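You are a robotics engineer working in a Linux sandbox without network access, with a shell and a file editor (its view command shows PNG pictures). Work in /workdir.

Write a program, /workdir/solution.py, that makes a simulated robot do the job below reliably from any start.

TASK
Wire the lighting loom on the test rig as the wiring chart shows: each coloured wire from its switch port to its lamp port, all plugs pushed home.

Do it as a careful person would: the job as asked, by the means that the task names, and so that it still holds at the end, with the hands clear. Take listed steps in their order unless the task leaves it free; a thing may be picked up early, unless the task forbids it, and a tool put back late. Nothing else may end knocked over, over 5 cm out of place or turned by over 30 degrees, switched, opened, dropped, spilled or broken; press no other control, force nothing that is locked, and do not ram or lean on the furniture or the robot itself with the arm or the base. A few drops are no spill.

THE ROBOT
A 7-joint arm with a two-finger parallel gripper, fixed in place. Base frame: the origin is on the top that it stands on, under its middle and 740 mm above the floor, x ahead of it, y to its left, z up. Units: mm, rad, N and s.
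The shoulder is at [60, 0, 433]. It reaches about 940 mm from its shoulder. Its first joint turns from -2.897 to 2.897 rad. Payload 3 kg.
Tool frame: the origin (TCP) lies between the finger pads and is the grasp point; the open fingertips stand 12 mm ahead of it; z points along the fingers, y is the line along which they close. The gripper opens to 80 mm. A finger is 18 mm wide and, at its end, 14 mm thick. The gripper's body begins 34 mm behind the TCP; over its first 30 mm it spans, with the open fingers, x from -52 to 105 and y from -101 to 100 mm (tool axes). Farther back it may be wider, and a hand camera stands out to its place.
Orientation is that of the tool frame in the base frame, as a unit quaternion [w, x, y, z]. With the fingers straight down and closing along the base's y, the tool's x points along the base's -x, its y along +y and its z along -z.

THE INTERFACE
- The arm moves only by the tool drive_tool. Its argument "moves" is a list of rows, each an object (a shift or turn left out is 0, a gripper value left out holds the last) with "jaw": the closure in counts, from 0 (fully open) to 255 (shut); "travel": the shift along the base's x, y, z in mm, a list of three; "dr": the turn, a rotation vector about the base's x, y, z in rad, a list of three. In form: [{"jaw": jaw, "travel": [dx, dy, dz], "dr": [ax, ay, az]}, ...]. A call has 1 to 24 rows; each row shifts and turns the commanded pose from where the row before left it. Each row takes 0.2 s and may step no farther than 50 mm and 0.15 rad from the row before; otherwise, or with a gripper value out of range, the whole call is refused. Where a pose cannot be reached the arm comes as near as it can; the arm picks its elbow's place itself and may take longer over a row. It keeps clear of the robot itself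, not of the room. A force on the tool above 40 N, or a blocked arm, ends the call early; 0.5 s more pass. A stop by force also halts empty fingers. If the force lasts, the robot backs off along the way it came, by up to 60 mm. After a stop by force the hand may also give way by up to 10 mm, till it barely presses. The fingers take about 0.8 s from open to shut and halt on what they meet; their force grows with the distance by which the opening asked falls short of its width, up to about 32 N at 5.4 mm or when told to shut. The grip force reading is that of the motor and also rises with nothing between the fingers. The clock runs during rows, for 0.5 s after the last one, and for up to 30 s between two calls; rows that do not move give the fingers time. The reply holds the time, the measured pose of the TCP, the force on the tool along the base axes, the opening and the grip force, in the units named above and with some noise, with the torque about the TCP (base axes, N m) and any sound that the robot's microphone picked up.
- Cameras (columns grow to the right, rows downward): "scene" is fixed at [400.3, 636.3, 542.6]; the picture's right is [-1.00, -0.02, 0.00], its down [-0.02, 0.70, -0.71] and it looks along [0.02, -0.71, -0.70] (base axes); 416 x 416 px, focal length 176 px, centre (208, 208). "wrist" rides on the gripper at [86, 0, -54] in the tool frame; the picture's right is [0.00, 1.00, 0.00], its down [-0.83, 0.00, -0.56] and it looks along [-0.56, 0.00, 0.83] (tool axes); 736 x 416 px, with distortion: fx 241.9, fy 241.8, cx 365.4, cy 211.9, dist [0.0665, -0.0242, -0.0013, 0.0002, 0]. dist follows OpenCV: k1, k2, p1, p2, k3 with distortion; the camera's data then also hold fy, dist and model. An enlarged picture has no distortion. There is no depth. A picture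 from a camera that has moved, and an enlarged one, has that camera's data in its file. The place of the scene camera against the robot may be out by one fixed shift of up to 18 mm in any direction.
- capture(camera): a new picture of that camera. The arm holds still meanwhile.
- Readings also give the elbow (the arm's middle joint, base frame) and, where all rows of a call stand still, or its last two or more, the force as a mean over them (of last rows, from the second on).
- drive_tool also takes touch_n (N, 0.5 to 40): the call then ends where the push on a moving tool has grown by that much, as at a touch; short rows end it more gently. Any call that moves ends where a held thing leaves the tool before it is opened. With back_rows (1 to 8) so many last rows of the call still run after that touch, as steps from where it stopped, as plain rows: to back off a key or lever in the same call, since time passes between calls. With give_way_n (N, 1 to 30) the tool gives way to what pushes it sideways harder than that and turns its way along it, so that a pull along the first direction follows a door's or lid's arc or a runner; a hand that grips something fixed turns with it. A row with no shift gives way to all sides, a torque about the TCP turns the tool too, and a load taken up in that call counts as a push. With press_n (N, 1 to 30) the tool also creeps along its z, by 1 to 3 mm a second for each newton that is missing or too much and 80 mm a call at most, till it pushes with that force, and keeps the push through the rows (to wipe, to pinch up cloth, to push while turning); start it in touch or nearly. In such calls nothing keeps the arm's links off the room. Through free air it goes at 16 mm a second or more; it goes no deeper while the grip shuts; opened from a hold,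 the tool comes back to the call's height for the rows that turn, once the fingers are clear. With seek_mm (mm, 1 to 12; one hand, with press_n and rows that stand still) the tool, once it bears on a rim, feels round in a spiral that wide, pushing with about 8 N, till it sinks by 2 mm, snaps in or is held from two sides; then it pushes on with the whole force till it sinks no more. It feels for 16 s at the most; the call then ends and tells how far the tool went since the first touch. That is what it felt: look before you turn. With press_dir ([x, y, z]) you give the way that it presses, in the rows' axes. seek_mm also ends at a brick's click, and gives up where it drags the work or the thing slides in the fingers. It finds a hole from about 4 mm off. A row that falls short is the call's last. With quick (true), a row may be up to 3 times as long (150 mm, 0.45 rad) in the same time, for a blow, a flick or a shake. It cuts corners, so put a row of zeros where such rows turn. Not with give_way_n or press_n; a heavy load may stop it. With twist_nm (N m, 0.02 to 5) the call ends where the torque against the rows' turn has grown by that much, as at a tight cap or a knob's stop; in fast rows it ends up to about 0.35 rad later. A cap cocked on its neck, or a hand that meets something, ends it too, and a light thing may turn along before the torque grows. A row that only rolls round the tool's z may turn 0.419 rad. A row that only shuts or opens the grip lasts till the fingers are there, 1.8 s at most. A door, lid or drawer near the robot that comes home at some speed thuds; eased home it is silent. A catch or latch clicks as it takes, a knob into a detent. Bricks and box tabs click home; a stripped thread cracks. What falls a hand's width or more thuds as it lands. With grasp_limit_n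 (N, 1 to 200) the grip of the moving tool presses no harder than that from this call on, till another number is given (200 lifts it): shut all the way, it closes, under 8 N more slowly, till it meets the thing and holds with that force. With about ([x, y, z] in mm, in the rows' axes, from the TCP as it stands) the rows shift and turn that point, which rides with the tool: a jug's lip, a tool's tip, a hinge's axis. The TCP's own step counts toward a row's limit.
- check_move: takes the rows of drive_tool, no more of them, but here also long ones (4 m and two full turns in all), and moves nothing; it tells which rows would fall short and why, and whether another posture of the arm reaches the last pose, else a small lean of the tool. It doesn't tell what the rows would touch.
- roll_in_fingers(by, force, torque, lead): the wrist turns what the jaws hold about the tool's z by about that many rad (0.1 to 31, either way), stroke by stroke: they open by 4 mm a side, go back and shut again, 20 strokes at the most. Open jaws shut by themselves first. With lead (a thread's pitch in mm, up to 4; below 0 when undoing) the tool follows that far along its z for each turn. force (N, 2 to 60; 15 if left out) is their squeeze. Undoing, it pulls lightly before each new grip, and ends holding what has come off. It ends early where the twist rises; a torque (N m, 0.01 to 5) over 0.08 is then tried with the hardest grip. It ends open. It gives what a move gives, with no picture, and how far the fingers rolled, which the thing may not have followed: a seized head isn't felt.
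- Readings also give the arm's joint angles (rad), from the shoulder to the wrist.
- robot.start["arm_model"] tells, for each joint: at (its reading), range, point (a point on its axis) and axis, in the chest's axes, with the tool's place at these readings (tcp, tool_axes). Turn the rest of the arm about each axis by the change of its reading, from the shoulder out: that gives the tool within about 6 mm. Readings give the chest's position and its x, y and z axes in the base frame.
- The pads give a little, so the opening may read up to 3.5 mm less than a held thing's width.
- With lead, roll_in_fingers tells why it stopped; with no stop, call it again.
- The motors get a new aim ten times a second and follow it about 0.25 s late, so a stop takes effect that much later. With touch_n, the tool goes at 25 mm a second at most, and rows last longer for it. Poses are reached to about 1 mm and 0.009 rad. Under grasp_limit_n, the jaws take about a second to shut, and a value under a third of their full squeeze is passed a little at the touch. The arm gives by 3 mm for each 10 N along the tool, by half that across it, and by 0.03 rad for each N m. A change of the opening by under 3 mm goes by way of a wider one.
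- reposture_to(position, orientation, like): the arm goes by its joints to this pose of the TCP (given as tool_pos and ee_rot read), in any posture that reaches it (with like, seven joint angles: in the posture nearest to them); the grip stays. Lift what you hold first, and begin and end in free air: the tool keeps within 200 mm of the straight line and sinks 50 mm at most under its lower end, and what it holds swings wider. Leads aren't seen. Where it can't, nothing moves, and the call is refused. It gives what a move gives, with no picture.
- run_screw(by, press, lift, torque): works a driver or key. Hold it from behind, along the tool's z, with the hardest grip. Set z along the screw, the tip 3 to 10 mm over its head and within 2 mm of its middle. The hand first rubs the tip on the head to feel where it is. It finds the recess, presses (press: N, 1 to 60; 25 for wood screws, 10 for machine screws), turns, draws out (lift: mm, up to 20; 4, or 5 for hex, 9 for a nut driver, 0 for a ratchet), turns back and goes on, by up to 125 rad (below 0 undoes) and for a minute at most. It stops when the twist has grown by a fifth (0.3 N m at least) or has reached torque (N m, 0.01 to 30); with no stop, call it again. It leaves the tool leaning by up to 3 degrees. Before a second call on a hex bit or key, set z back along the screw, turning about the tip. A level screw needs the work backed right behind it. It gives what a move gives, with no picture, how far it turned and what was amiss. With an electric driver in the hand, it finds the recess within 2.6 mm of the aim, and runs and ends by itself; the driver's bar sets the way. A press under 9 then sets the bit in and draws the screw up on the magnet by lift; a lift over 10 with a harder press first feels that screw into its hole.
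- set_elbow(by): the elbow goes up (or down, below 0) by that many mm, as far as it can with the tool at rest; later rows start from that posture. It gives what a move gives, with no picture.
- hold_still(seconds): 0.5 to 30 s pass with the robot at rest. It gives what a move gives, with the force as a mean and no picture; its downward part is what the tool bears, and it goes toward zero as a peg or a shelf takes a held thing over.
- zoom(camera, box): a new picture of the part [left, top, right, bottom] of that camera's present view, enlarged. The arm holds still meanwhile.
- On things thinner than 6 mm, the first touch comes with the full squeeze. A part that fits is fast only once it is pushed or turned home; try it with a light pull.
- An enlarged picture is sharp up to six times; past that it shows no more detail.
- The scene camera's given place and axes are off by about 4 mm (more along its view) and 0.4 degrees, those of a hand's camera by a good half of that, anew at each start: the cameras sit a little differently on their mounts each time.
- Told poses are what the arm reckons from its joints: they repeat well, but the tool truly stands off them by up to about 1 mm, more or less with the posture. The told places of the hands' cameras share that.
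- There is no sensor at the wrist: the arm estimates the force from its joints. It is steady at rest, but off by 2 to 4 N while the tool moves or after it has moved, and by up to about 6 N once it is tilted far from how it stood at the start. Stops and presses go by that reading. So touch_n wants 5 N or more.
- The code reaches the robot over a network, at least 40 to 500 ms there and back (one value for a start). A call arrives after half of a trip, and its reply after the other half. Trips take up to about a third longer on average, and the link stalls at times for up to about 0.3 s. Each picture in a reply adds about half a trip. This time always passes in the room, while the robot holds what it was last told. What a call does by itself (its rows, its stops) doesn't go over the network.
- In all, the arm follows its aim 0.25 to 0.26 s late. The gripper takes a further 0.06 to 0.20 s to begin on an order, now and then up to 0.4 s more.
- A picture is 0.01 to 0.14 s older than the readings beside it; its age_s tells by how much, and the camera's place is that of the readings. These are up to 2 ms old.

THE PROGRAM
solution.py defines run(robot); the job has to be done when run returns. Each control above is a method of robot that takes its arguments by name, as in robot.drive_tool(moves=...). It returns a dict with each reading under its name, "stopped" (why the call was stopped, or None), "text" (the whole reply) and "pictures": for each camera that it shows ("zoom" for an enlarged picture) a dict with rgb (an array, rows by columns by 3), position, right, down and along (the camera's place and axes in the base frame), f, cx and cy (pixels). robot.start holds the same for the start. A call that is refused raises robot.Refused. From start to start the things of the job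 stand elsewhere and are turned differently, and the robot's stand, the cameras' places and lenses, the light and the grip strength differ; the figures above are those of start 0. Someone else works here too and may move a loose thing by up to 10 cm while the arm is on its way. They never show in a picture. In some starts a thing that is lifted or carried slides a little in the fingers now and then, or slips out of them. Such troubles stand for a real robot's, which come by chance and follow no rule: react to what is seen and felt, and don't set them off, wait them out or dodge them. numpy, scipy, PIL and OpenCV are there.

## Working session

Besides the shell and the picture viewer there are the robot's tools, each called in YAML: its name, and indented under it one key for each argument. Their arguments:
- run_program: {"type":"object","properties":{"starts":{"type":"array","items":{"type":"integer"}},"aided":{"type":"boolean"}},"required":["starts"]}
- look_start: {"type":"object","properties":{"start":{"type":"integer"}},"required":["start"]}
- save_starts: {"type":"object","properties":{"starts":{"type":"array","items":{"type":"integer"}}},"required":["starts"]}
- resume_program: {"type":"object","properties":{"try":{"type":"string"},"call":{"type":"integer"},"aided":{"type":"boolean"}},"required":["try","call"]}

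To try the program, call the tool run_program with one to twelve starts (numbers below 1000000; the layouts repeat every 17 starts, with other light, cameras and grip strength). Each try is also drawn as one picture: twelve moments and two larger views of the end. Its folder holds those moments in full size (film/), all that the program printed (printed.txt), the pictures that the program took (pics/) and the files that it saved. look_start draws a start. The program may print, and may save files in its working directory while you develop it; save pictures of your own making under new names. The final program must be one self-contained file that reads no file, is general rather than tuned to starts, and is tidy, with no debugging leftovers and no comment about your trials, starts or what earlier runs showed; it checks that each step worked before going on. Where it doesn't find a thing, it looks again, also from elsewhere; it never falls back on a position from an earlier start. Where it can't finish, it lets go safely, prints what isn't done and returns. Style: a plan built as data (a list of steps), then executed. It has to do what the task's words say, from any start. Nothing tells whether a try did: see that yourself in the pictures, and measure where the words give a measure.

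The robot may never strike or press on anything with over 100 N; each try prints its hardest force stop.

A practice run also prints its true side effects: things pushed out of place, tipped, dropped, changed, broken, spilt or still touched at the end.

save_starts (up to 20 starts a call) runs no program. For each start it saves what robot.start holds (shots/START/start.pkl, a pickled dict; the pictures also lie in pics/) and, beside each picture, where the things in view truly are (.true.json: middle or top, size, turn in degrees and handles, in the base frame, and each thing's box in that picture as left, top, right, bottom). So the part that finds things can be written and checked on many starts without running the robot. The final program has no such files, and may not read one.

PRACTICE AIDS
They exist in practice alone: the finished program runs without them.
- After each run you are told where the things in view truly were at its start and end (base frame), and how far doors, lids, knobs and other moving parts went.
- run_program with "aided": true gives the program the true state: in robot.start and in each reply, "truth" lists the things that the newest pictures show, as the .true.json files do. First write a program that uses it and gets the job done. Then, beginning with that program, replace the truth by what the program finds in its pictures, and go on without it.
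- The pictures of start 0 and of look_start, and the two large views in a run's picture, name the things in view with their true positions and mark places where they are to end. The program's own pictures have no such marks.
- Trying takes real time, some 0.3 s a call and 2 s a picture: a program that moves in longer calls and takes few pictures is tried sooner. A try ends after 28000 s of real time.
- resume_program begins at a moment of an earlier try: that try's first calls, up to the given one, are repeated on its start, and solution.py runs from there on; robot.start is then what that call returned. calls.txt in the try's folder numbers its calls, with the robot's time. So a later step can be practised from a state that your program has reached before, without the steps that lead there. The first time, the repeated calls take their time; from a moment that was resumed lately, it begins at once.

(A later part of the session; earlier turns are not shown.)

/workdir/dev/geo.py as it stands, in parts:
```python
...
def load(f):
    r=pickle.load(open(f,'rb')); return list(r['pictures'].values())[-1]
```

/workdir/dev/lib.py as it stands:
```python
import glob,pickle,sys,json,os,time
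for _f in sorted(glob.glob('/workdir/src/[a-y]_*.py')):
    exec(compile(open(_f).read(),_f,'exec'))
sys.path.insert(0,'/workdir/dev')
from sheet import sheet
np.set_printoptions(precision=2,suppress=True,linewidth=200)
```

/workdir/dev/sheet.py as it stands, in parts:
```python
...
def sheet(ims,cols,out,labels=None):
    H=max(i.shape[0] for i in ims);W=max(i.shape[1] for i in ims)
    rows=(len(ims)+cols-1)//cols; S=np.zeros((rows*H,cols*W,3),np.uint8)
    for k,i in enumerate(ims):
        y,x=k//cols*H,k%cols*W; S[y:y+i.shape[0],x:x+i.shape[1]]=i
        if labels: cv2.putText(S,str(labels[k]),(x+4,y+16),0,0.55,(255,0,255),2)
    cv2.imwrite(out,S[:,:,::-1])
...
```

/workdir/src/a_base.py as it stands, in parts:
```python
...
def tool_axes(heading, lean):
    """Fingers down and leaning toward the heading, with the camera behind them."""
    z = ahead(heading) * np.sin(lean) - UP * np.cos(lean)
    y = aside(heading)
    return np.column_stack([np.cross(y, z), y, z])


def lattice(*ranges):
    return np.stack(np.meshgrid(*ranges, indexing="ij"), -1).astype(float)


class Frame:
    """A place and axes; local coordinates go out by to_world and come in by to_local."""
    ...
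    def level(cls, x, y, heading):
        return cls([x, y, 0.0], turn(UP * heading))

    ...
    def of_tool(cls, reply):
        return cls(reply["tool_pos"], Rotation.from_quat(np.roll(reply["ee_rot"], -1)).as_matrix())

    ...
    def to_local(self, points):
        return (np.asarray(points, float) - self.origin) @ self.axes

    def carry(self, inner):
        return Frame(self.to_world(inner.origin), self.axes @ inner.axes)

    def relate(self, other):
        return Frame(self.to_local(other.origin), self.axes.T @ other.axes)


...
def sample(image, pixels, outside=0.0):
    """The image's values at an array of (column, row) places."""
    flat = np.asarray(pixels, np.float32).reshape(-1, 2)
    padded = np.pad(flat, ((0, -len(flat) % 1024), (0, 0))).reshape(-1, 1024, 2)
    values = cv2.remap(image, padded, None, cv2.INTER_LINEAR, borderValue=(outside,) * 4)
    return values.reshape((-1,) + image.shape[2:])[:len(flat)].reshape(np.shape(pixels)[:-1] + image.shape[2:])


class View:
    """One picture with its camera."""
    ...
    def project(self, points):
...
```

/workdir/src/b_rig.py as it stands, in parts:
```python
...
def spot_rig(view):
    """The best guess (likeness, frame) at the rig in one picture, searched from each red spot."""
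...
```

```bash
cd /workdir; cat > dev/t2.py <<'EOF'
from kin import *
ims=[]
for i,c in [(1,'scene'),(2,'scene'),(4,'scene'),(5,'scene'),(6,'scene'),(7,'scene'),(11,'scene'),(14,'wrist'),(16,'wrist')]:
    v=View(pickle.load(open(f'shots/{i}/start.pkl','rb'))['pictures'][c])
    g=lattice(np.arange(300,-300,-1),np.arange(300,-300,-1),[100])[:,:,0]
    im=sample(v.rgb,v.project(g)).astype(np.uint8); im=(255*(im/255)**.6).astype(np.uint8).copy()
    for k in range(0,600,100): cv2.line(im,(k,0),(k,600),(255,0,255)); cv2.line(im,(0,k),(600,k),(255,0,255))
    ims.append(im)
sheet(ims,3,'pics/a.png')
EOF
python3 dev/t2.py
```

```text
(no output)
```

View /workdir/pics/a.png

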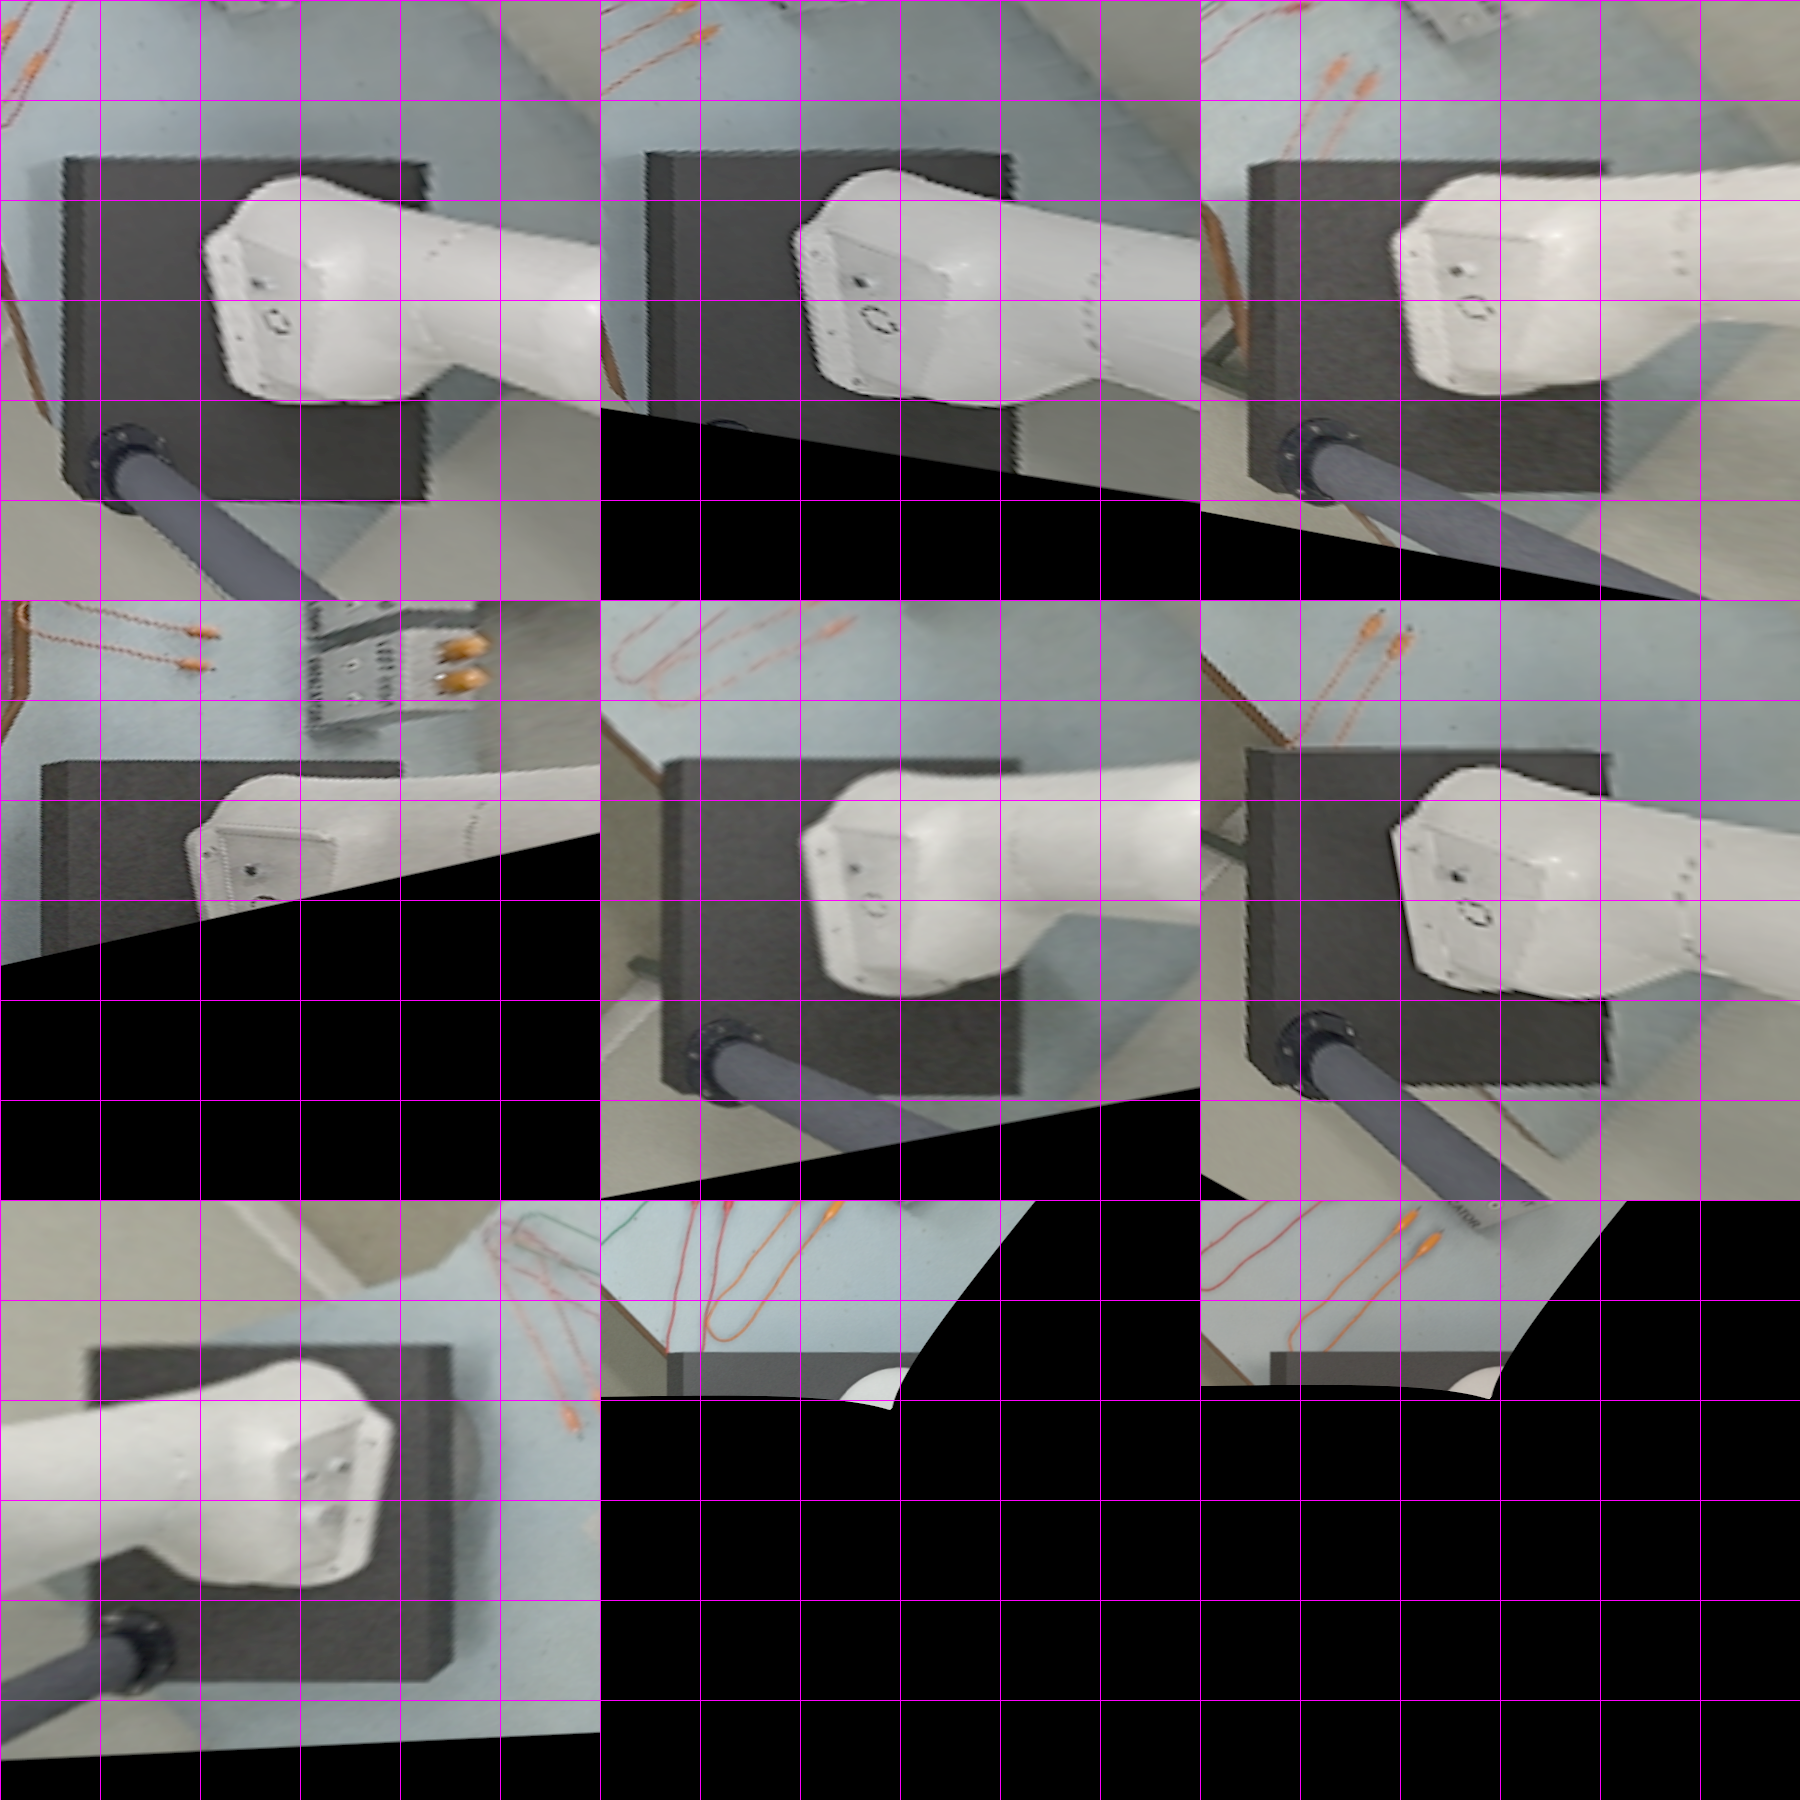

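```bash
cd /workdir; cat > src/h_arm.py <<'EOF'

# ---------------------------------------------------------------- the arm

class Arm:
    """The robot's controls, in the rig's frame."""

    def __init__(self, robot):
        self.robot = robot
        self.reply = robot.start
        self.rig = Frame.level(0, 0, 0)
        self.mount = np.zeros(6)
        self.order = Frame.of_tool(robot.start)

    @property
    def tool(self):
        return self.rig.relate(Frame.of_tool(self.reply))

    @property
    def aim(self):
        return self.rig.relate(self.order)

    @property
    def force(self):
        return np.array(self.reply.get("mean force") or self.reply["ft_force"]) @ self.rig.axes

    @property
    def opening(self):
        return self.reply["opening"]

    def rows_to(self, poses, step):
        rows, last = [], self.order
        for pose in map(self.rig.carry, poses):
            shift = pose.origin - last.origin
            twist = Rotation.from_matrix(pose.axes @ last.axes.T).as_rotvec()
            count = int(max(np.linalg.norm(shift) / step, np.linalg.norm(twist) / min(0.12, step / 200))) + 1
            rows += [{"travel": (shift / count).tolist(), "dr": (twist / count).tolist()} for _ in range(count)]
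            last = pose
        return rows

    def move(self, *poses, step=35.0, gap=None, **options):
        """Drives through the poses; tells whether it got to the last one without a stop."""
        rows = self.rows_to(poses, step)
        if gap is not None:
            rows[0]["jaw"] = int(round(255 * (1 - gap / 80)))
        for first in range(0, len(rows), 24):
            self.reply = self.robot.drive_tool(moves=rows[first:first + 24], **options)
            if self.reply["stopped"]:
                self.order = Frame.of_tool(self.reply)
                return False
        self.order = self.rig.carry(poses[-1])
        return True

    def view(self, reply, name):
        view = View(reply["pictures"][name])
        tool = Frame.of_tool(reply)
        view.told = tool.relate(view.camera)
        view.tool, view.opening = self.rig.relate(tool), reply["opening"]
        view.camera = view.tool.carry(view.told)
        return view

EOF
cat > dev/survey.py <<'EOF'
import pickle
def run(robot):
    arm = Arm(robot)
    def snap(n, box=None):
        r = robot.capture(camera='wrist') if box is None else robot.zoom(camera='wrist', box=box)
        r['rig'] = (arm.rig.origin, arm.rig.axes)
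        pickle.dump(r, open(n + '.pkl', 'wb')); return arm.view(r, 'wrist' if box is None else 'zoom')
    def go(p, h, lean):
        pose = Frame(p, tool_axes(h, lean))
        ok = arm.move(pose); print(p, ok, arm.reply['stopped'], (arm.tool.origin - p).round(1), arm.reply['joint angles'], arm.rig.to_local(arm.reply['elbow']).round())
    s, arm.rig = max([spot_rig(View(robot.start['pictures']['scene'])), spot_rig(arm.view(robot.start, 'wrist'))], key=lambda g: g[0])
    t = arm.tool; print('start', t.origin)
    arm.move(Frame([t.origin[0], t.origin[1], 430], t.axes))
    go([-200, -70, 430], 0, 0.0)
    go([-200, -70, 300], 0, 0.15)
    s, f = spot_rig(snap('o')); print(s, f.origin); arm.rig = arm.rig.carry(f)
    go([-220, -70, 360], 0, 0.4)
    v = snap('c')
    px = v.project(lattice([95, 130], [175, -225], [90, 330]).reshape(-1, 3)); box = np.r_[px.min(0), np.minimum(px.max(0), [736, 416])]
    snap('chart', [int(b) for b in box])
    for i, y in enumerate([-160, 20, 200]):
        go([-90, y, 190], 0, -0.2); snap(f't{i}')
    for i, y in enumerate([200, 20, -160]):
        go([-130, y, 130], 0, 0.35); snap(f'p{i}'); snap(f'pz{i}', [200, 160, 536, 350])
    go([-130, -100, 200], 0, 0)
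EOF
cat src/a_base.py src/b_rig.py src/h_arm.py dev/survey.py > solution.py
```

```text
(no output)
```

run_program:
  starts: [0,1,2,3,4,5,6,7,8]
  aided: true

```text
start 0: the program crashed; ended at 6 s after 4 calls; force stops 0; side effects: none; picture: runs/005_start0/film.png
truly, at the start (base frame, mm): blue wire middle [653.0, 375.0, 2.0]; blue bullet plug middle [781.0, 334.0, 6.0], turned -117.0 degrees; blue bullet plug middle [762.0, 296.0, 6.0], turned -117.0 degrees; black wire middle [591.0, 307.0, 2.0]; black bullet plug middle [701.0, 230.0, 6.0], turned -134.0 degrees; black bullet plug middle [672.0, 200.0, 6.0], turned -134.0 degrees; white wire middle [517.0, 280.0, 2.0]; white bullet plug middle [599.0, 173.0, 6.0], turned -152.0 degrees; white bullet plug middle [562.0, 153.0, 6.0], turned -152.0 degrees; yellow wire middle [445.0, 197.0, 2.0]; yellow bullet plug middle [551.0, 114.0, 6.0], turned -137.0 degrees; yellow bullet plug middle [520.0, 86.0, 6.0], turned -137.0 degrees; green wire middle [344.0, 152.0, 2.0]; green bullet plug middle [465.0, 91.0, 6.0], turned -125.0 degrees; green bullet plug middle [440.0, 57.0, 6.0], turned -125.0 degrees; red wire middle [319.0, 69.0, 3.0]
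truly, at the end (base frame, mm): blue wire middle [653.0, 375.0, 2.0]; blue bullet plug middle [781.0, 334.0, 6.0], turned -117.0 degrees; blue bullet plug middle [762.0, 296.0, 6.0], turned -117.0 degrees; black wire middle [591.0, 307.0, 2.0]; black bullet plug middle [701.0, 230.0, 6.0], turned -134.0 degrees; black bullet plug middle [672.0, 200.0, 6.0], turned -134.0 degrees; white wire middle [517.0, 280.0, 2.0]; white bullet plug middle [599.0, 173.0, 6.0], turned -152.0 degrees; white bullet plug middle [562.0, 153.0, 6.0], turned -152.0 degrees; yellow wire middle [445.0, 197.0, 2.0]; yellow bullet plug middle [551.0, 114.0, 6.0], turned -137.0 degrees; yellow bullet plug middle [520.0, 86.0, 6.0], turned -137.0 degrees; green wire middle [344.0, 152.0, 2.0]; green bullet plug middle [465.0, 91.0, 6.0], turned -125.0 degrees; green bullet plug middle [440.0, 57.0, 6.0], turned -125.0 degrees; red wire middle [319.0, 69.0, 3.0]
start [-438.26934917   -4.78905904  366.9       ]
[-200, -70, 430] True None [ 0.8 -0.1 -0.5] [0.682, -0.538, -0.173, 2.597, -0.096, 1.077, 1.346] [-310. -522.  746.]
[-200, -70, 300] True None [-0.1 -0.2  0.2] [0.62, -0.309, -0.091, 2.796, -0.295, 0.63, 1.531] [-310. -448.  759.]
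Traceback (most recent call last):
  File "solution.py", line 301, in run
    s, f = spot_rig(snap('o')); print(s, f.origin); arm.rig = arm.rig.carry(f)
                    ~~~~^^^^^
  File "solution.py", line 292, in snap
    pickle.dump(r, open(n + '.pkl', 'wb')); return arm.view(r, 'wrist' if box is None else 'zoom')
                                                   ~~~~~~~~^^^^^^^^^^^^^^^^^^^^^^^^^^^^^^^^^^^^^^^
  File "solution.py", line 280, in view
    tool = Frame.of_tool(reply)
  File "solution.py", line 73, in of_tool
    return cls(reply["tool_pos"], Rotation.from_quat(np.roll(reply["ee_rot"], -1)).as_matrix())
               ~~~~~^^^^^^^^^^^^
KeyError: 'tool_pos'

start 1: the program crashed; ended at 6 s after 4 calls; force stops 0; side effects: none; picture: runs/005_start1/film.png
truly, at the start (base frame, mm): blue wire middle [519.0, 564.0, 4.0]; blue bullet plug middle [651.0, 536.0, 6.0], turned -109.0 degrees; blue bullet plug middle [636.0, 498.0, 6.0], turned -112.0 degrees; black wire middle [480.0, 532.0, 3.0]; black bullet plug middle [586.0, 454.0, 6.0], turned -132.0 degrees; black bullet plug middle [561.0, 423.0, 6.0], turned -135.0 degrees; white wire middle [539.0, 496.0, 2.0]; white bullet plug middle [641.0, 410.0, 6.0], turned -136.0 degrees; white bullet plug middle [611.0, 380.0, 6.0], turned -138.0 degrees; yellow wire middle [367.0, 383.0, 3.0]; yellow bullet plug middle [489.0, 329.0, 6.0], turned -119.0 degrees; yellow bullet plug middle [468.0, 294.0, 6.0], turned -126.0 degrees; green wire middle [327.0, 333.0, 3.0]; green bullet plug middle [429.0, 250.0, 6.0], turned -131.0 degrees; green bullet plug middle [404.0, 221.0, 6.0], turned -139.0 degrees; red wire middle [262.0, 215.0, 2.0]
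truly, at the end (base frame, mm): blue wire middle [519.0, 564.0, 4.0]; blue bullet plug middle [651.0, 536.0, 6.0], turned -109.0 degrees; blue bullet plug middle [636.0, 498.0, 6.0], turned -112.0 degrees; black wire middle [480.0, 532.0, 3.0]; black bullet plug middle [586.0, 454.0, 6.0], turned -132.0 degrees; black bullet plug middle [561.0, 423.0, 6.0], turned -135.0 degrees; white wire middle [539.0, 496.0, 2.0]; white bullet plug middle [641.0, 410.0, 6.0], turned -136.0 degrees; white bullet plug middle [611.0, 380.0, 6.0], turned -138.0 degrees; yellow wire middle [367.0, 383.0, 3.0]; yellow bullet plug middle [489.0, 329.0, 6.0], turned -119.0 degrees; yellow bullet plug middle [468.0, 294.0, 6.0], turned -126.0 degrees; green wire middle [327.0, 333.0, 3.0]; green bullet plug middle [429.0, 250.0, 6.0], turned -131.0 degrees; green bullet plug middle [404.0, 221.0, 6.0], turned -139.0 degrees; red wire middle [262.0, 215.0, 2.0]
start [  72.12736554 -273.82546603  363.1       ]
[-200, -70, 430] True None [-0.7 -0.4  0.2] [0.089, -0.33, 0.688, 2.346, 0.232, 1.072, 1.414] [-258. -529.  753.]
[-200, -70, 300] True None [-0.3 -0.2  0.1] [-0.017, -0.068, 0.874, 2.501, -0.154, 0.7, 1.745] [-212. -464.  752.]
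Traceback (most recent call last):
  File "solution.py", line 301, in run
    s, f = spot_rig(snap('o')); print(s, f.origin); arm.rig = arm.rig.carry(f)
                    ~~~~^^^^^
  File "solution.py", line 292, in snap
    pickle.dump(r, open(n + '.pkl', 'wb')); return arm.view(r, 'wrist' if box is None else 'zoom')
                                                   ~~~~~~~~^^^^^^^^^^^^^^^^^^^^^^^^^^^^^^^^^^^^^^^
  File "solution.py", line 280, in view
    tool = Frame.of_tool(reply)
  File "solution.py", line 73, in of_tool
    return cls(reply["tool_pos"], Rotation.from_quat(np.roll(reply["ee_rot"], -1)).as_matrix())
               ~~~~~^^^^^^^^^^^^
KeyError: 'tool_pos'

start 2: the program crashed; ended at 7 s after 4 calls; force stops 0; side effects: none; picture: runs/005_start2/film.png
truly, at the start (base frame, mm): blue wire middle [591.0, 563.0, 2.0]; blue bullet plug middle [719.0, 521.0, 6.0], turned -118.0 degrees; blue bullet plug middle [699.0, 483.0, 6.0], turned -118.0 degrees; black wire middle [515.0, 460.0, 2.0]; black bullet plug middle [647.0, 430.0, 6.0], turned -112.0 degrees; black bullet plug middle [630.0, 392.0, 6.0], turned -111.0 degrees; white wire middle [460.0, 396.0, 4.0]; white bullet plug middle [590.0, 359.0, 6.0], turned -113.0 degrees; white bullet plug middle [571.0, 320.0, 6.0], turned -113.0 degrees; yellow wire middle [410.0, 425.0, 4.0]; yellow bullet plug middle [509.0, 323.0, 6.0], turned -139.0 degrees; yellow bullet plug middle [463.0, 311.0, 6.0], turned -142.0 degrees; green wire middle [395.0, 349.0, 3.0]; green bullet plug middle [460.0, 238.0, 6.0], turned -163.0 degrees; green bullet plug middle [426.0, 213.0, 6.0], turned -160.0 degrees; red wire middle [290.0, 280.0, 2.0]
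truly, at the end (base frame, mm): blue wire middle [591.0, 563.0, 2.0]; blue bullet plug middle [719.0, 521.0, 6.0], turned -118.0 degrees; blue bullet plug middle [699.0, 483.0, 6.0], turned -118.0 degrees; black wire middle [515.0, 460.0, 2.0]; black bullet plug middle [647.0, 430.0, 6.0], turned -112.0 degrees; black bullet plug middle [630.0, 392.0, 6.0], turned -111.0 degrees; white wire middle [460.0, 396.0, 4.0]; white bullet plug middle [590.0, 359.0, 6.0], turned -113.0 degrees; white bullet plug middle [571.0, 320.0, 6.0], turned -113.0 degrees; yellow wire middle [410.0, 425.0, 4.0]; yellow bullet plug middle [509.0, 323.0, 6.0], turned -139.0 degrees; yellow bullet plug middle [463.0, 311.0, 6.0], turned -142.0 degrees; green wire middle [395.0, 349.0, 3.0]; green bullet plug middle [460.0, 238.0, 6.0], turned -163.0 degrees; green bullet plug middle [426.0, 213.0, 6.0], turned -160.0 degrees; red wire middle [290.0, 280.0, 2.0]
start [ 107.69901309 -340.25862484  314.1       ]
[-200, -70, 430] True None [-0.4 -0.2  0.5] [-0.112, -0.428, 0.859, 2.358, 0.358, 1.105, 1.306] [-295. -526.  743.]
[-200, -70, 300] True None [-0.3 -0.6  0.6] [-0.386, -0.195, 1.255, 2.522, 0.058, 0.695, 1.593] [-255. -466.  748.]
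Traceback (most recent call last):
  File "solution.py", line 301, in run
    s, f = spot_rig(snap('o')); print(s, f.origin); arm.rig = arm.rig.carry(f)
                    ~~~~^^^^^
  File "solution.py", line 292, in snap
    pickle.dump(r, open(n + '.pkl', 'wb')); return arm.view(r, 'wrist' if box is None else 'zoom')
                                                   ~~~~~~~~^^^^^^^^^^^^^^^^^^^^^^^^^^^^^^^^^^^^^^^
  File "solution.py", line 280, in view
    tool = Frame.of_tool(reply)
  File "solution.py", line 73, in of_tool
    return cls(reply["tool_pos"], Rotation.from_quat(np.roll(reply["ee_rot"], -1)).as_matrix())
               ~~~~~^^^^^^^^^^^^
KeyError: 'tool_pos'

start 3: the program crashed; ended at 7 s after 4 calls; force stops 0; side effects: none; picture: runs/005_start3/film.png
truly, at the start (base frame, mm): blue wire middle [757.0, -128.0, 2.0]; blue bullet plug middle [832.0, -240.0, 6.0], turned -155.0 degrees; blue bullet plug middle [794.0, -258.0, 6.0], turned -155.0 degrees; black wire middle [671.0, -154.0, 3.0]; black bullet plug middle [724.0, -276.0, 6.0], turned -165.0 degrees; black bullet plug middle [685.0, -289.0, 6.0], turned -172.0 degrees; white wire middle [629.0, -133.0, 3.0]; white bullet plug middle [639.0, -266.0, 6.0], turned -176.0 degrees; white bullet plug middle [598.0, -264.0, 6.0], turned 178.0 degrees; yellow wire middle [487.0, -132.0, 2.0]; yellow bullet plug middle [508.0, -249.0, 6.0], turned -155.0 degrees; yellow bullet plug middle [470.0, -267.0, 6.0], turned -155.0 degrees; green wire middle [441.0, -109.0, 5.0]; green bullet plug middle [422.0, -219.0, 7.0], turned 8.0 degrees; green bullet plug middle [383.0, -241.0, 6.0], turned -29.0 degrees; red wire middle [472.0, -25.0, 2.0]
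truly, at the end (base frame, mm): blue wire middle [757.0, -128.0, 2.0]; blue bullet plug middle [832.0, -240.0, 6.0], turned -155.0 degrees; blue bullet plug middle [794.0, -258.0, 6.0], turned -155.0 degrees; black wire middle [671.0, -154.0, 3.0]; black bullet plug middle [724.0, -276.0, 6.0], turned -165.0 degrees; black bullet plug middle [685.0, -289.0, 6.0], turned -172.0 degrees; white wire middle [629.0, -133.0, 3.0]; white bullet plug middle [639.0, -266.0, 6.0], turned -176.0 degrees; white bullet plug middle [598.0, -264.0, 6.0], turned 178.0 degrees; yellow wire middle [487.0, -132.0, 2.0]; yellow bullet plug middle [508.0, -249.0, 6.0], turned -155.0 degrees; yellow bullet plug middle [470.0, -267.0, 6.0], turned -155.0 degrees; green wire middle [441.0, -109.0, 5.0]; green bullet plug middle [422.0, -219.0, 7.0], turned 8.0 degrees; green bullet plug middle [383.0, -241.0, 6.0], turned -29.0 degrees; red wire middle [472.0, -25.0, 2.0]
start [-380.73216311  -40.81373684  357.8       ]
[-200, -70, 430] True None [0.5 0.6 0.2] [-0.278, -0.457, 0.028, 2.539, 0.019, 1.058, 1.332] [-309. -520.  753.]
[-200, -70, 300] True None [ 0.4  0.  -0.2] [-0.346, -0.239, 0.138, 2.726, -0.19, 0.63, 1.529] [-299. -449.  759.]
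Traceback (most recent call last):
  File "solution.py", line 301, in run
    s, f = spot_rig(snap('o')); print(s, f.origin); arm.rig = arm.rig.carry(f)
                    ~~~~^^^^^
  File "solution.py", line 292, in snap
    pickle.dump(r, open(n + '.pkl', 'wb')); return arm.view(r, 'wrist' if box is None else 'zoom')
                                                   ~~~~~~~~^^^^^^^^^^^^^^^^^^^^^^^^^^^^^^^^^^^^^^^
  File "solution.py", line 280, in view
    tool = Frame.of_tool(reply)
  File "solution.py", line 73, in of_tool
    return cls(reply["tool_pos"], Rotation.from_quat(np.roll(reply["ee_rot"], -1)).as_matrix())
               ~~~~~^^^^^^^^^^^^
KeyError: 'tool_pos'

start 4: the program crashed; ended at 7 s after 4 calls; force stops 0; side effects: none; picture: runs/005_start4/film.png
truly, at the start (base frame, mm): blue wire middle [416.0, 486.0, 0.0]; blue bullet plug middle [541.0, 429.0, 6.0], turned -130.0 degrees; blue bullet plug middle [507.0, 396.0, 6.0], turned -110.0 degrees; black wire middle [645.0, 475.0, 2.0]; black bullet plug middle [685.0, 346.0, 6.0], turned -171.0 degrees; black bullet plug middle [644.0, 340.0, 6.0], turned -172.0 degrees; white wire middle [505.0, 384.0, 2.0]; white bullet plug middle [609.0, 297.0, 6.0], turned -141.0 degrees; white bullet plug middle [576.0, 271.0, 6.0], turned -139.0 degrees; yellow wire middle [398.0, 258.0, 2.0]; yellow bullet plug middle [523.0, 208.0, 6.0], turned -121.0 degrees; yellow bullet plug middle [502.0, 172.0, 6.0], turned -121.0 degrees; green wire middle [314.0, 302.0, 3.0]; green bullet plug middle [411.0, 209.0, 6.0], turned -143.0 degrees; green bullet plug middle [377.0, 183.0, 6.0], turned -142.0 degrees; red wire middle [319.0, 212.0, 2.0]
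truly, at the end (base frame, mm): blue wire middle [416.0, 486.0, 0.0]; blue bullet plug middle [541.0, 429.0, 6.0], turned -130.0 degrees; blue bullet plug middle [507.0, 396.0, 6.0], turned -110.0 degrees; black wire middle [645.0, 475.0, 2.0]; black bullet plug middle [685.0, 346.0, 6.0], turned -171.0 degrees; black bullet plug middle [644.0, 340.0, 6.0], turned -172.0 degrees; white wire middle [505.0, 384.0, 2.0]; white bullet plug middle [609.0, 297.0, 6.0], turned -141.0 degrees; white bullet plug middle [576.0, 271.0, 6.0], turned -139.0 degrees; yellow wire middle [398.0, 258.0, 2.0]; yellow bullet plug middle [523.0, 208.0, 6.0], turned -121.0 degrees; yellow bullet plug middle [502.0, 172.0, 6.0], turned -121.0 degrees; green wire middle [314.0, 302.0, 3.0]; green bullet plug middle [411.0, 209.0, 6.0], turned -143.0 degrees; green bullet plug middle [377.0, 183.0, 6.0], turned -142.0 degrees; red wire middle [319.0, 212.0, 2.0]
start [  69.96687751 -359.26035715  331.        ]
[-200, -70, 430] True None [-0.5  0.5 -0.4] [0.023, -0.503, 0.618, 2.485, 0.319, 1.103, 1.208] [-342. -512.  742.]
[-200, -70, 300] True None [-0.3  0.2 -0.2] [-0.108, -0.286, 0.878, 2.672, 0.11, 0.653, 1.442] [-312. -453.  751.]
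Traceback (most recent call last):
  File "solution.py", line 301, in run
    s, f = spot_rig(snap('o')); print(s, f.origin); arm.rig = arm.rig.carry(f)
                    ~~~~^^^^^
  File "solution.py", line 292, in snap
    pickle.dump(r, open(n + '.pkl', 'wb')); return arm.view(r, 'wrist' if box is None else 'zoom')
                                                   ~~~~~~~~^^^^^^^^^^^^^^^^^^^^^^^^^^^^^^^^^^^^^^^
  File "solution.py", line 280, in view
    tool = Frame.of_tool(reply)
  File "solution.py", line 73, in of_tool
    return cls(reply["tool_pos"], Rotation.from_quat(np.roll(reply["ee_rot"], -1)).as_matrix())
               ~~~~~^^^^^^^^^^^^
KeyError: 'tool_pos'

start 5: the program crashed; ended at 7 s after 4 calls; force stops 0; side effects: none; picture: runs/005_start5/film.png
truly, at the start (base frame, mm): blue wire middle [814.0, 27.0, 2.0]; black wire middle [749.0, 86.0, 3.0]; black bullet plug middle [746.0, -55.0, 6.0], turned 173.0 degrees; black bullet plug middle [720.0, -36.0, 6.0], turned 180.0 degrees; white wire middle [682.0, 8.0, 2.0]; white bullet plug middle [674.0, -123.0, 6.0], turned 173.0 degrees; white bullet plug middle [631.0, -119.0, 6.0], turned 166.0 degrees; yellow wire middle [547.0, 66.0, 2.0]; yellow bullet plug middle [580.0, -67.0, 6.0], turned -167.0 degrees; yellow bullet plug middle [538.0, -65.0, 6.0], turned -177.0 degrees; green wire middle [454.0, 0.0, 3.0]; green bullet plug middle [481.0, -129.0, 6.0], turned -170.0 degrees; green bullet plug middle [439.0, -136.0, 6.0], turned -170.0 degrees; red wire middle [476.0, 112.0, 2.0]; red bullet plug middle [490.0, -13.0, 6.0], turned 177.0 degrees; red bullet plug middle [461.0, -27.0, 6.0], turned -179.0 degrees
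truly, at the end (base frame, mm): blue wire middle [814.0, 27.0, 2.0]; blue bullet plug middle [858.0, -101.0, 6.0], turned -170.0 degrees; blue bullet plug middle [816.0, -108.0, 6.0], turned -170.0 degrees; black wire middle [749.0, 86.0, 3.0]; black bullet plug middle [746.0, -55.0, 6.0], turned 173.0 degrees; black bullet plug middle [720.0, -36.0, 6.0], turned 180.0 degrees; white wire middle [682.0, 8.0, 2.0]; white bullet plug middle [674.0, -123.0, 6.0], turned 173.0 degrees; white bullet plug middle [631.0, -119.0, 6.0], turned 166.0 degrees; yellow wire middle [547.0, 66.0, 2.0]; yellow bullet plug middle [580.0, -67.0, 6.0], turned -167.0 degrees; yellow bullet plug middle [538.0, -65.0, 6.0], turned -177.0 degrees; green wire middle [454.0, 0.0, 3.0]; green bullet plug middle [481.0, -129.0, 6.0], turned -170.0 degrees; green bullet plug middle [439.0, -136.0, 6.0], turned -170.0 degrees; red wire middle [476.0, 112.0, 2.0]
start [-265.71612381  -87.96152804  297.8       ]
[-200, -70, 430] True None [ 0.5 -0.   0.1] [-0.051, -0.354, 0.175, 2.445, 0.072, 1.049, 1.646] [-159. -530.  758.]
[-200, -70, 300] True None [ 0.   0.2 -0.2] [-0.101, -0.124, 0.279, 2.585, -0.169, 0.709, 1.874] [-161. -455.  756.]
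Traceback (most recent call last):
  File "solution.py", line 301, in run
    s, f = spot_rig(snap('o')); print(s, f.origin); arm.rig = arm.rig.carry(f)
                    ~~~~^^^^^
  File "solution.py", line 292, in snap
    pickle.dump(r, open(n + '.pkl', 'wb')); return arm.view(r, 'wrist' if box is None else 'zoom')
                                                   ~~~~~~~~^^^^^^^^^^^^^^^^^^^^^^^^^^^^^^^^^^^^^^^
  File "solution.py", line 280, in view
    tool = Frame.of_tool(reply)
  File "solution.py", line 73, in of_tool
    return cls(reply["tool_pos"], Rotation.from_quat(np.roll(reply["ee_rot"], -1)).as_matrix())
               ~~~~~^^^^^^^^^^^^
KeyError: 'tool_pos'

start 6: the program crashed; ended at 7 s after 4 calls; force stops 0; side effects: none; picture: runs/005_start6/film.png
truly, at the start (base frame, mm): blue wire middle [614.0, 436.0, 2.0]; blue bullet plug middle [732.0, 372.0, 6.0], turned -128.0 degrees; blue bullet plug middle [706.0, 338.0, 6.0], turned -128.0 degrees; black wire middle [510.0, 368.0, 2.0]; black bullet plug middle [639.0, 330.0, 6.0], turned -118.0 degrees; black bullet plug middle [621.0, 291.0, 6.0], turned -118.0 degrees; white wire middle [475.0, 335.0, 3.0]; white bullet plug middle [583.0, 253.0, 6.0], turned -130.0 degrees; white bullet plug middle [552.0, 228.0, 6.0], turned -139.0 degrees; yellow wire middle [439.0, 296.0, 4.0]; yellow bullet plug middle [529.0, 220.0, 6.0], turned -150.0 degrees; yellow bullet plug middle [531.0, 188.0, 6.0], turned -147.0 degrees; green wire middle [440.0, 243.0, 3.0]; green bullet plug middle [481.0, 125.0, 6.0], turned -177.0 degrees; green bullet plug middle [454.0, 102.0, 6.0], turned -162.0 degrees; red wire middle [321.0, 147.0, 2.0]
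truly, at the end (base frame, mm): blue wire middle [614.0, 436.0, 2.0]; blue bullet plug middle [732.0, 372.0, 6.0], turned -128.0 degrees; blue bullet plug middle [706.0, 338.0, 6.0], turned -128.0 degrees; black wire middle [510.0, 368.0, 2.0]; black bullet plug middle [639.0, 330.0, 6.0], turned -118.0 degrees; black bullet plug middle [621.0, 291.0, 6.0], turned -118.0 degrees; white wire middle [475.0, 335.0, 3.0]; white bullet plug middle [583.0, 253.0, 6.0], turned -130.0 degrees; white bullet plug middle [552.0, 228.0, 6.0], turned -139.0 degrees; yellow wire middle [439.0, 296.0, 4.0]; yellow bullet plug middle [529.0, 220.0, 6.0], turned -150.0 degrees; yellow bullet plug middle [531.0, 188.0, 6.0], turned -147.0 degrees; green wire middle [440.0, 243.0, 3.0]; green bullet plug middle [481.0, 125.0, 6.0], turned -177.0 degrees; green bullet plug middle [454.0, 102.0, 6.0], turned -162.0 degrees; red wire middle [321.0, 147.0, 2.0]
start [ 105.56382317 -308.23543645  328.7       ]
[-200, -70, 430] True None [-0.4  0.8 -0.5] [0.375, -0.375, 0.194, 2.464, 0.082, 1.049, 1.304] [-316. -517.  757.]
[-200, -70, 300] True None [-0.1  0.2  0. ] [0.302, -0.166, 0.318, 2.641, -0.161, 0.641, 1.536] [-296. -452.  758.]
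Traceback (most recent call last):
  File "solution.py", line 301, in run
    s, f = spot_rig(snap('o')); print(s, f.origin); arm.rig = arm.rig.carry(f)
                    ~~~~^^^^^
  File "solution.py", line 292, in snap
    pickle.dump(r, open(n + '.pkl', 'wb')); return arm.view(r, 'wrist' if box is None else 'zoom')
                                                   ~~~~~~~~^^^^^^^^^^^^^^^^^^^^^^^^^^^^^^^^^^^^^^^
  File "solution.py", line 280, in view
    tool = Frame.of_tool(reply)
  File "solution.py", line 73, in of_tool
    return cls(reply["tool_pos"], Rotation.from_quat(np.roll(reply["ee_rot"], -1)).as_matrix())
               ~~~~~^^^^^^^^^^^^
KeyError: 'tool_pos'

start 7: the program crashed; ended at 6 s after 4 calls; force stops 0; side effects: none; picture: runs/005_start7/film.png
truly, at the start (base frame, mm): blue wire middle [546.0, 438.0, 2.0]; blue bullet plug middle [653.0, 356.0, 6.0], turned -136.0 degrees; blue bullet plug middle [623.0, 327.0, 6.0], turned -136.0 degrees; black wire middle [468.0, 362.0, 2.0]; black bullet plug middle [564.0, 273.0, 6.0], turned -153.0 degrees; black bullet plug middle [530.0, 239.0, 6.0], turned -141.0 degrees; white wire middle [605.0, 304.0, 3.0]; white bullet plug middle [645.0, 179.0, 6.0], turned -168.0 degrees; white bullet plug middle [603.0, 171.0, 6.0], turned -168.0 degrees; yellow wire middle [512.0, 252.0, 2.0]; yellow bullet plug middle [572.0, 130.0, 6.0], turned -163.0 degrees; yellow bullet plug middle [531.0, 121.0, 6.0], turned -160.0 degrees; green wire middle [411.0, 193.0, 3.0]; green bullet plug middle [497.0, 86.0, 6.0], turned -147.0 degrees; green bullet plug middle [482.0, 87.0, 6.0], turned -145.0 degrees; red wire middle [391.0, 135.0, 3.0]
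truly, at the end (base frame, mm): blue wire middle [546.0, 438.0, 2.0]; blue bullet plug middle [653.0, 356.0, 6.0], turned -136.0 degrees; blue bullet plug middle [623.0, 327.0, 6.0], turned -136.0 degrees; black wire middle [468.0, 362.0, 2.0]; black bullet plug middle [564.0, 273.0, 6.0], turned -153.0 degrees; black bullet plug middle [530.0, 239.0, 6.0], turned -141.0 degrees; white wire middle [605.0, 304.0, 3.0]; white bullet plug middle [645.0, 179.0, 6.0], turned -168.0 degrees; white bullet plug middle [603.0, 171.0, 6.0], turned -168.0 degrees; yellow wire middle [512.0, 252.0, 2.0]; yellow bullet plug middle [572.0, 130.0, 6.0], turned -163.0 degrees; yellow bullet plug middle [531.0, 121.0, 6.0], turned -160.0 degrees; green wire middle [411.0, 193.0, 3.0]; green bullet plug middle [497.0, 86.0, 6.0], turned -147.0 degrees; green bullet plug middle [482.0, 87.0, 6.0], turned -145.0 degrees; red wire middle [391.0, 135.0, 3.0]
start [-174.57253577  -34.97294557  307.8       ]
[-200, -70, 430] True None [-0.1 -0.1 -0.6] [0.237, -0.525, 0.171, 2.588, 0.094, 1.075, 1.121] [-397. -491.  747.]
[-200, -70, 300] True None [-0.1  0.1 -0.1] [0.154, -0.316, 0.326, 2.8, -0.079, 0.595, 1.314] [-374. -427.  758.]
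Traceback (most recent call last):
  File "solution.py", line 301, in run
    s, f = spot_rig(snap('o')); print(s, f.origin); arm.rig = arm.rig.carry(f)
                    ~~~~^^^^^
  File "solution.py", line 292, in snap
    pickle.dump(r, open(n + '.pkl', 'wb')); return arm.view(r, 'wrist' if box is None else 'zoom')
                                                   ~~~~~~~~^^^^^^^^^^^^^^^^^^^^^^^^^^^^^^^^^^^^^^^
  File "solution.py", line 280, in view
    tool = Frame.of_tool(reply)
  File "solution.py", line 73, in of_tool
    return cls(reply["tool_pos"], Rotation.from_quat(np.roll(reply["ee_rot"], -1)).as_matrix())
               ~~~~~^^^^^^^^^^^^
KeyError: 'tool_pos'

start 8: the program crashed; ended at 6 s after 4 calls; force stops 0; side effects: none; picture: runs/005_start8/film.png
truly, at the start (base frame, mm): blue wire middle [694.0, 461.0, 2.0]; blue bullet plug middle [757.0, 342.0, 6.0], turned -161.0 degrees; blue bullet plug middle [717.0, 328.0, 6.0], turned -161.0 degrees; black wire middle [541.0, 377.0, 3.0]; black bullet plug middle [658.0, 310.0, 6.0], turned -130.0 degrees; black bullet plug middle [632.0, 277.0, 6.0], turned -131.0 degrees; white wire middle [608.0, 330.0, 3.0]; white bullet plug middle [695.0, 229.0, 6.0], turned -145.0 degrees; white bullet plug middle [660.0, 205.0, 6.0], turned -145.0 degrees; yellow wire middle [433.0, 180.0, 3.0]; yellow bullet plug middle [571.0, 164.0, 6.0], turned -102.0 degrees; yellow bullet plug middle [550.0, 128.0, 6.0], turned -107.0 degrees; green wire middle [346.0, 148.0, 4.0]; green bullet plug middle [459.0, 120.0, 6.0], turned -123.0 degrees; green bullet plug middle [478.0, 86.0, 6.0], turned -113.0 degrees; red wire middle [358.0, 102.0, 2.0]
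truly, at the end (base frame, mm): blue wire middle [694.0, 461.0, 2.0]; blue bullet plug middle [757.0, 342.0, 6.0], turned -161.0 degrees; blue bullet plug middle [717.0, 328.0, 6.0], turned -161.0 degrees; black wire middle [541.0, 377.0, 3.0]; black bullet plug middle [658.0, 310.0, 6.0], turned -130.0 degrees; black bullet plug middle [632.0, 277.0, 6.0], turned -131.0 degrees; white wire middle [608.0, 330.0, 3.0]; white bullet plug middle [695.0, 229.0, 6.0], turned -145.0 degrees; white bullet plug middle [660.0, 205.0, 6.0], turned -145.0 degrees; yellow wire middle [433.0, 180.0, 3.0]; yellow bullet plug middle [571.0, 164.0, 6.0], turned -102.0 degrees; yellow bullet plug middle [550.0, 128.0, 6.0], turned -107.0 degrees; green wire middle [346.0, 148.0, 4.0]; green bullet plug middle [459.0, 120.0, 6.0], turned -123.0 degrees; green bullet plug middle [478.0, 86.0, 6.0], turned -113.0 degrees; red wire middle [358.0, 102.0, 2.0]
start [-160.85541112  -50.15782248  285.        ]
[-200, -70, 430] True None [-0.5  0.2 -0.1] [0.33, -0.297, 0.143, 2.393, 0.049, 1.042, 1.253] [-343. -508.  759.]
[-200, -70, 300] True None [-0.6  0.6  0.1] [0.279, -0.096, 0.232, 2.571, -0.202, 0.635, 1.478] [-320. -447.  755.]
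Traceback (most recent call last):
  File "solution.py", line 301, in run
    s, f = spot_rig(snap('o')); print(s, f.origin); arm.rig = arm.rig.carry(f)
                    ~~~~^^^^^
  File "solution.py", line 292, in snap
    pickle.dump(r, open(n + '.pkl', 'wb')); return arm.view(r, 'wrist' if box is None else 'zoom')
                                                   ~~~~~~~~^^^^^^^^^^^^^^^^^^^^^^^^^^^^^^^^^^^^^^^
  File "solution.py", line 280, in view
    tool = Frame.of_tool(reply)
  File "solution.py", line 73, in of_tool
    return cls(reply["tool_pos"], Rotation.from_quat(np.roll(reply["ee_rot"], -1)).as_matrix())
               ~~~~~^^^^^^^^^^^^
KeyError: 'tool_pos'
```

```bash
cd /workdir; ls runs; cat runs/*start5/printed.txt runs/*start6/printed.txt
```

```text
002_start1
003_start0
004_start0
005_start0
005_start1
005_start2
005_start3
005_start4
005_start5
005_start6
005_start7
005_start8
start [-265.71612381  -87.96152804  297.8       ]
[-200, -70, 430] True None [ 0.5 -0.   0.1] [-0.051, -0.354, 0.175, 2.445, 0.072, 1.049, 1.646] [-159. -530.  758.]
[-200, -70, 300] True None [ 0.   0.2 -0.2] [-0.101, -0.124, 0.279, 2.585, -0.169, 0.709, 1.874] [-161. -455.  756.]
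Traceback (most recent call last):
  File "solution.py", line 301, in run
    s, f = spot_rig(snap('o')); print(s, f.origin); arm.rig = arm.rig.carry(f)
                    ~~~~^^^^^
  File "solution.py", line 292, in snap
    pickle.dump(r, open(n + '.pkl', 'wb')); return arm.view(r, 'wrist' if box is None else 'zoom')
                                                   ~~~~~~~~^^^^^^^^^^^^^^^^^^^^^^^^^^^^^^^^^^^^^^^
  File "solution.py", line 280, in view
    tool = Frame.of_tool(reply)
  File "solution.py", line 73, in of_tool
    return cls(reply["tool_pos"], Rotation.from_quat(np.roll(reply["ee_rot"], -1)).as_matrix())
               ~~~~~^^^^^^^^^^^^
KeyError: 'tool_pos'
start [ 105.56382317 -308.23543645  328.7       ]
[-200, -70, 430] True None [-0.4  0.8 -0.5] [0.375, -0.375, 0.194, 2.464, 0.082, 1.049, 1.304] [-316. -517.  757.]
[-200, -70, 300] True None [-0.1  0.2  0. ] [0.302, -0.166, 0.318, 2.641, -0.161, 0.641, 1.536] [-296. -452.  758.]
Traceback (most recent call last):
  File "solution.py", line 301, in run
    s, f = spot_rig(snap('o')); print(s, f.origin); arm.rig = arm.rig.carry(f)
                    ~~~~^^^^^
  File "solution.py", line 292, in snap
    pickle.dump(r, open(n + '.pkl', 'wb')); return arm.view(r, 'wrist' if box is None else 'zoom')
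                                                   ~~~~~~~~^^^^^^^^^^^^^^^^^^^^^^^^^^^^^^^^^^^^^^^
  File "solution.py", line 280, in view
    tool = Frame.of_tool(reply)
  File "solution.py", line 73, in of_tool
    return cls(reply["tool_pos"], Rotation.from_quat(np.roll(reply["ee_rot"], -1)).as_matrix())
               ~~~~~^^^^^^^^^^^^
KeyError: 'tool_pos'
```

```bash
cd /workdir; python3 - <<'EOF'
s=open('src/h_arm.py').read()
s=s.replace('''        self.order = Frame.of_tool(robot.start)

''','''        self.order = Frame.of_tool(robot.start)
        self.tool_from_camera = View(robot.start["pictures"]["wrist"]).camera.relate(self.order)

''',1)
s=s[:s.index('    def view(')]+'''    def view(self, reply, name):
        view = View(reply["pictures"][name])
        view.camera = self.rig.relate(view.camera)
        view.tool, view.opening = view.camera.carry(self.tool_from_camera), self.opening
        return view

'''
open('src/h_arm.py','w').write(s)
s=open('dev/survey.py').read()
s=s.replace("import pickle\n","import pickle, builtins\ndef print(*a):\n    with open('log.txt','a') as f: builtins.print(*a, file=f)\n").replace("    arm = Arm(robot)\n","    arm = Arm(robot); pickle.dump(robot.start, open('start.pkl','wb'))\n").replace("r['rig'] = ","r['last'] = {k: v for k, v in arm.reply.items() if k != 'pictures'}; r['rig'] = ")
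open('dev/survey.py','w').write(s)
EOF
cat src/a_base.py src/b_rig.py src/h_arm.py dev/survey.py > solution.py
```

```text
(no output)
```

run_program:
  starts: [5]
  aided: true

```text
start 5: the program ran to its end; ended at 21 s after 23 calls; force stops 0; side effects: none; picture: runs/006_start5/film.png
truly, at the start (base frame, mm): blue wire middle [814.0, 27.0, 2.0]; black wire middle [749.0, 86.0, 3.0]; black bullet plug middle [746.0, -55.0, 6.0], turned 173.0 degrees; black bullet plug middle [720.0, -36.0, 6.0], turned 180.0 degrees; white wire middle [682.0, 8.0, 2.0]; white bullet plug middle [674.0, -123.0, 6.0], turned 173.0 degrees; white bullet plug middle [631.0, -119.0, 6.0], turned 166.0 degrees; yellow wire middle [547.0, 66.0, 2.0]; yellow bullet plug middle [580.0, -67.0, 6.0], turned -167.0 degrees; yellow bullet plug middle [538.0, -65.0, 6.0], turned -177.0 degrees; green wire middle [454.0, 0.0, 3.0]; green bullet plug middle [481.0, -129.0, 6.0], turned -170.0 degrees; green bullet plug middle [439.0, -136.0, 6.0], turned -170.0 degrees; red wire middle [476.0, 112.0, 2.0]; red bullet plug middle [490.0, -13.0, 6.0], turned 177.0 degrees; red bullet plug middle [461.0, -27.0, 6.0], turned -179.0 degrees
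truly, at the end (base frame, mm): blue wire middle [814.0, 27.0, 2.0]; blue bullet plug middle [858.0, -101.0, 6.0], turned -170.0 degrees; blue bullet plug middle [816.0, -108.0, 6.0], turned -170.0 degrees; black wire middle [749.0, 86.0, 3.0]; black bullet plug middle [746.0, -55.0, 6.0], turned 173.0 degrees; black bullet plug middle [720.0, -36.0, 6.0], turned 180.0 degrees; white wire middle [682.0, 8.0, 2.0]; white bullet plug middle [674.0, -123.0, 6.0], turned 173.0 degrees; white bullet plug middle [631.0, -119.0, 6.0], turned 166.0 degrees; yellow wire middle [547.0, 66.0, 2.0]; yellow bullet plug middle [580.0, -67.0, 6.0], turned -167.0 degrees; yellow bullet plug middle [538.0, -65.0, 6.0], turned -177.0 degrees; green wire middle [454.0, 0.0, 3.0]; green bullet plug middle [481.0, -129.0, 6.0], turned -170.0 degrees; green bullet plug middle [439.0, -136.0, 6.0], turned -170.0 degrees; red wire middle [476.0, 112.0, 2.0]
```

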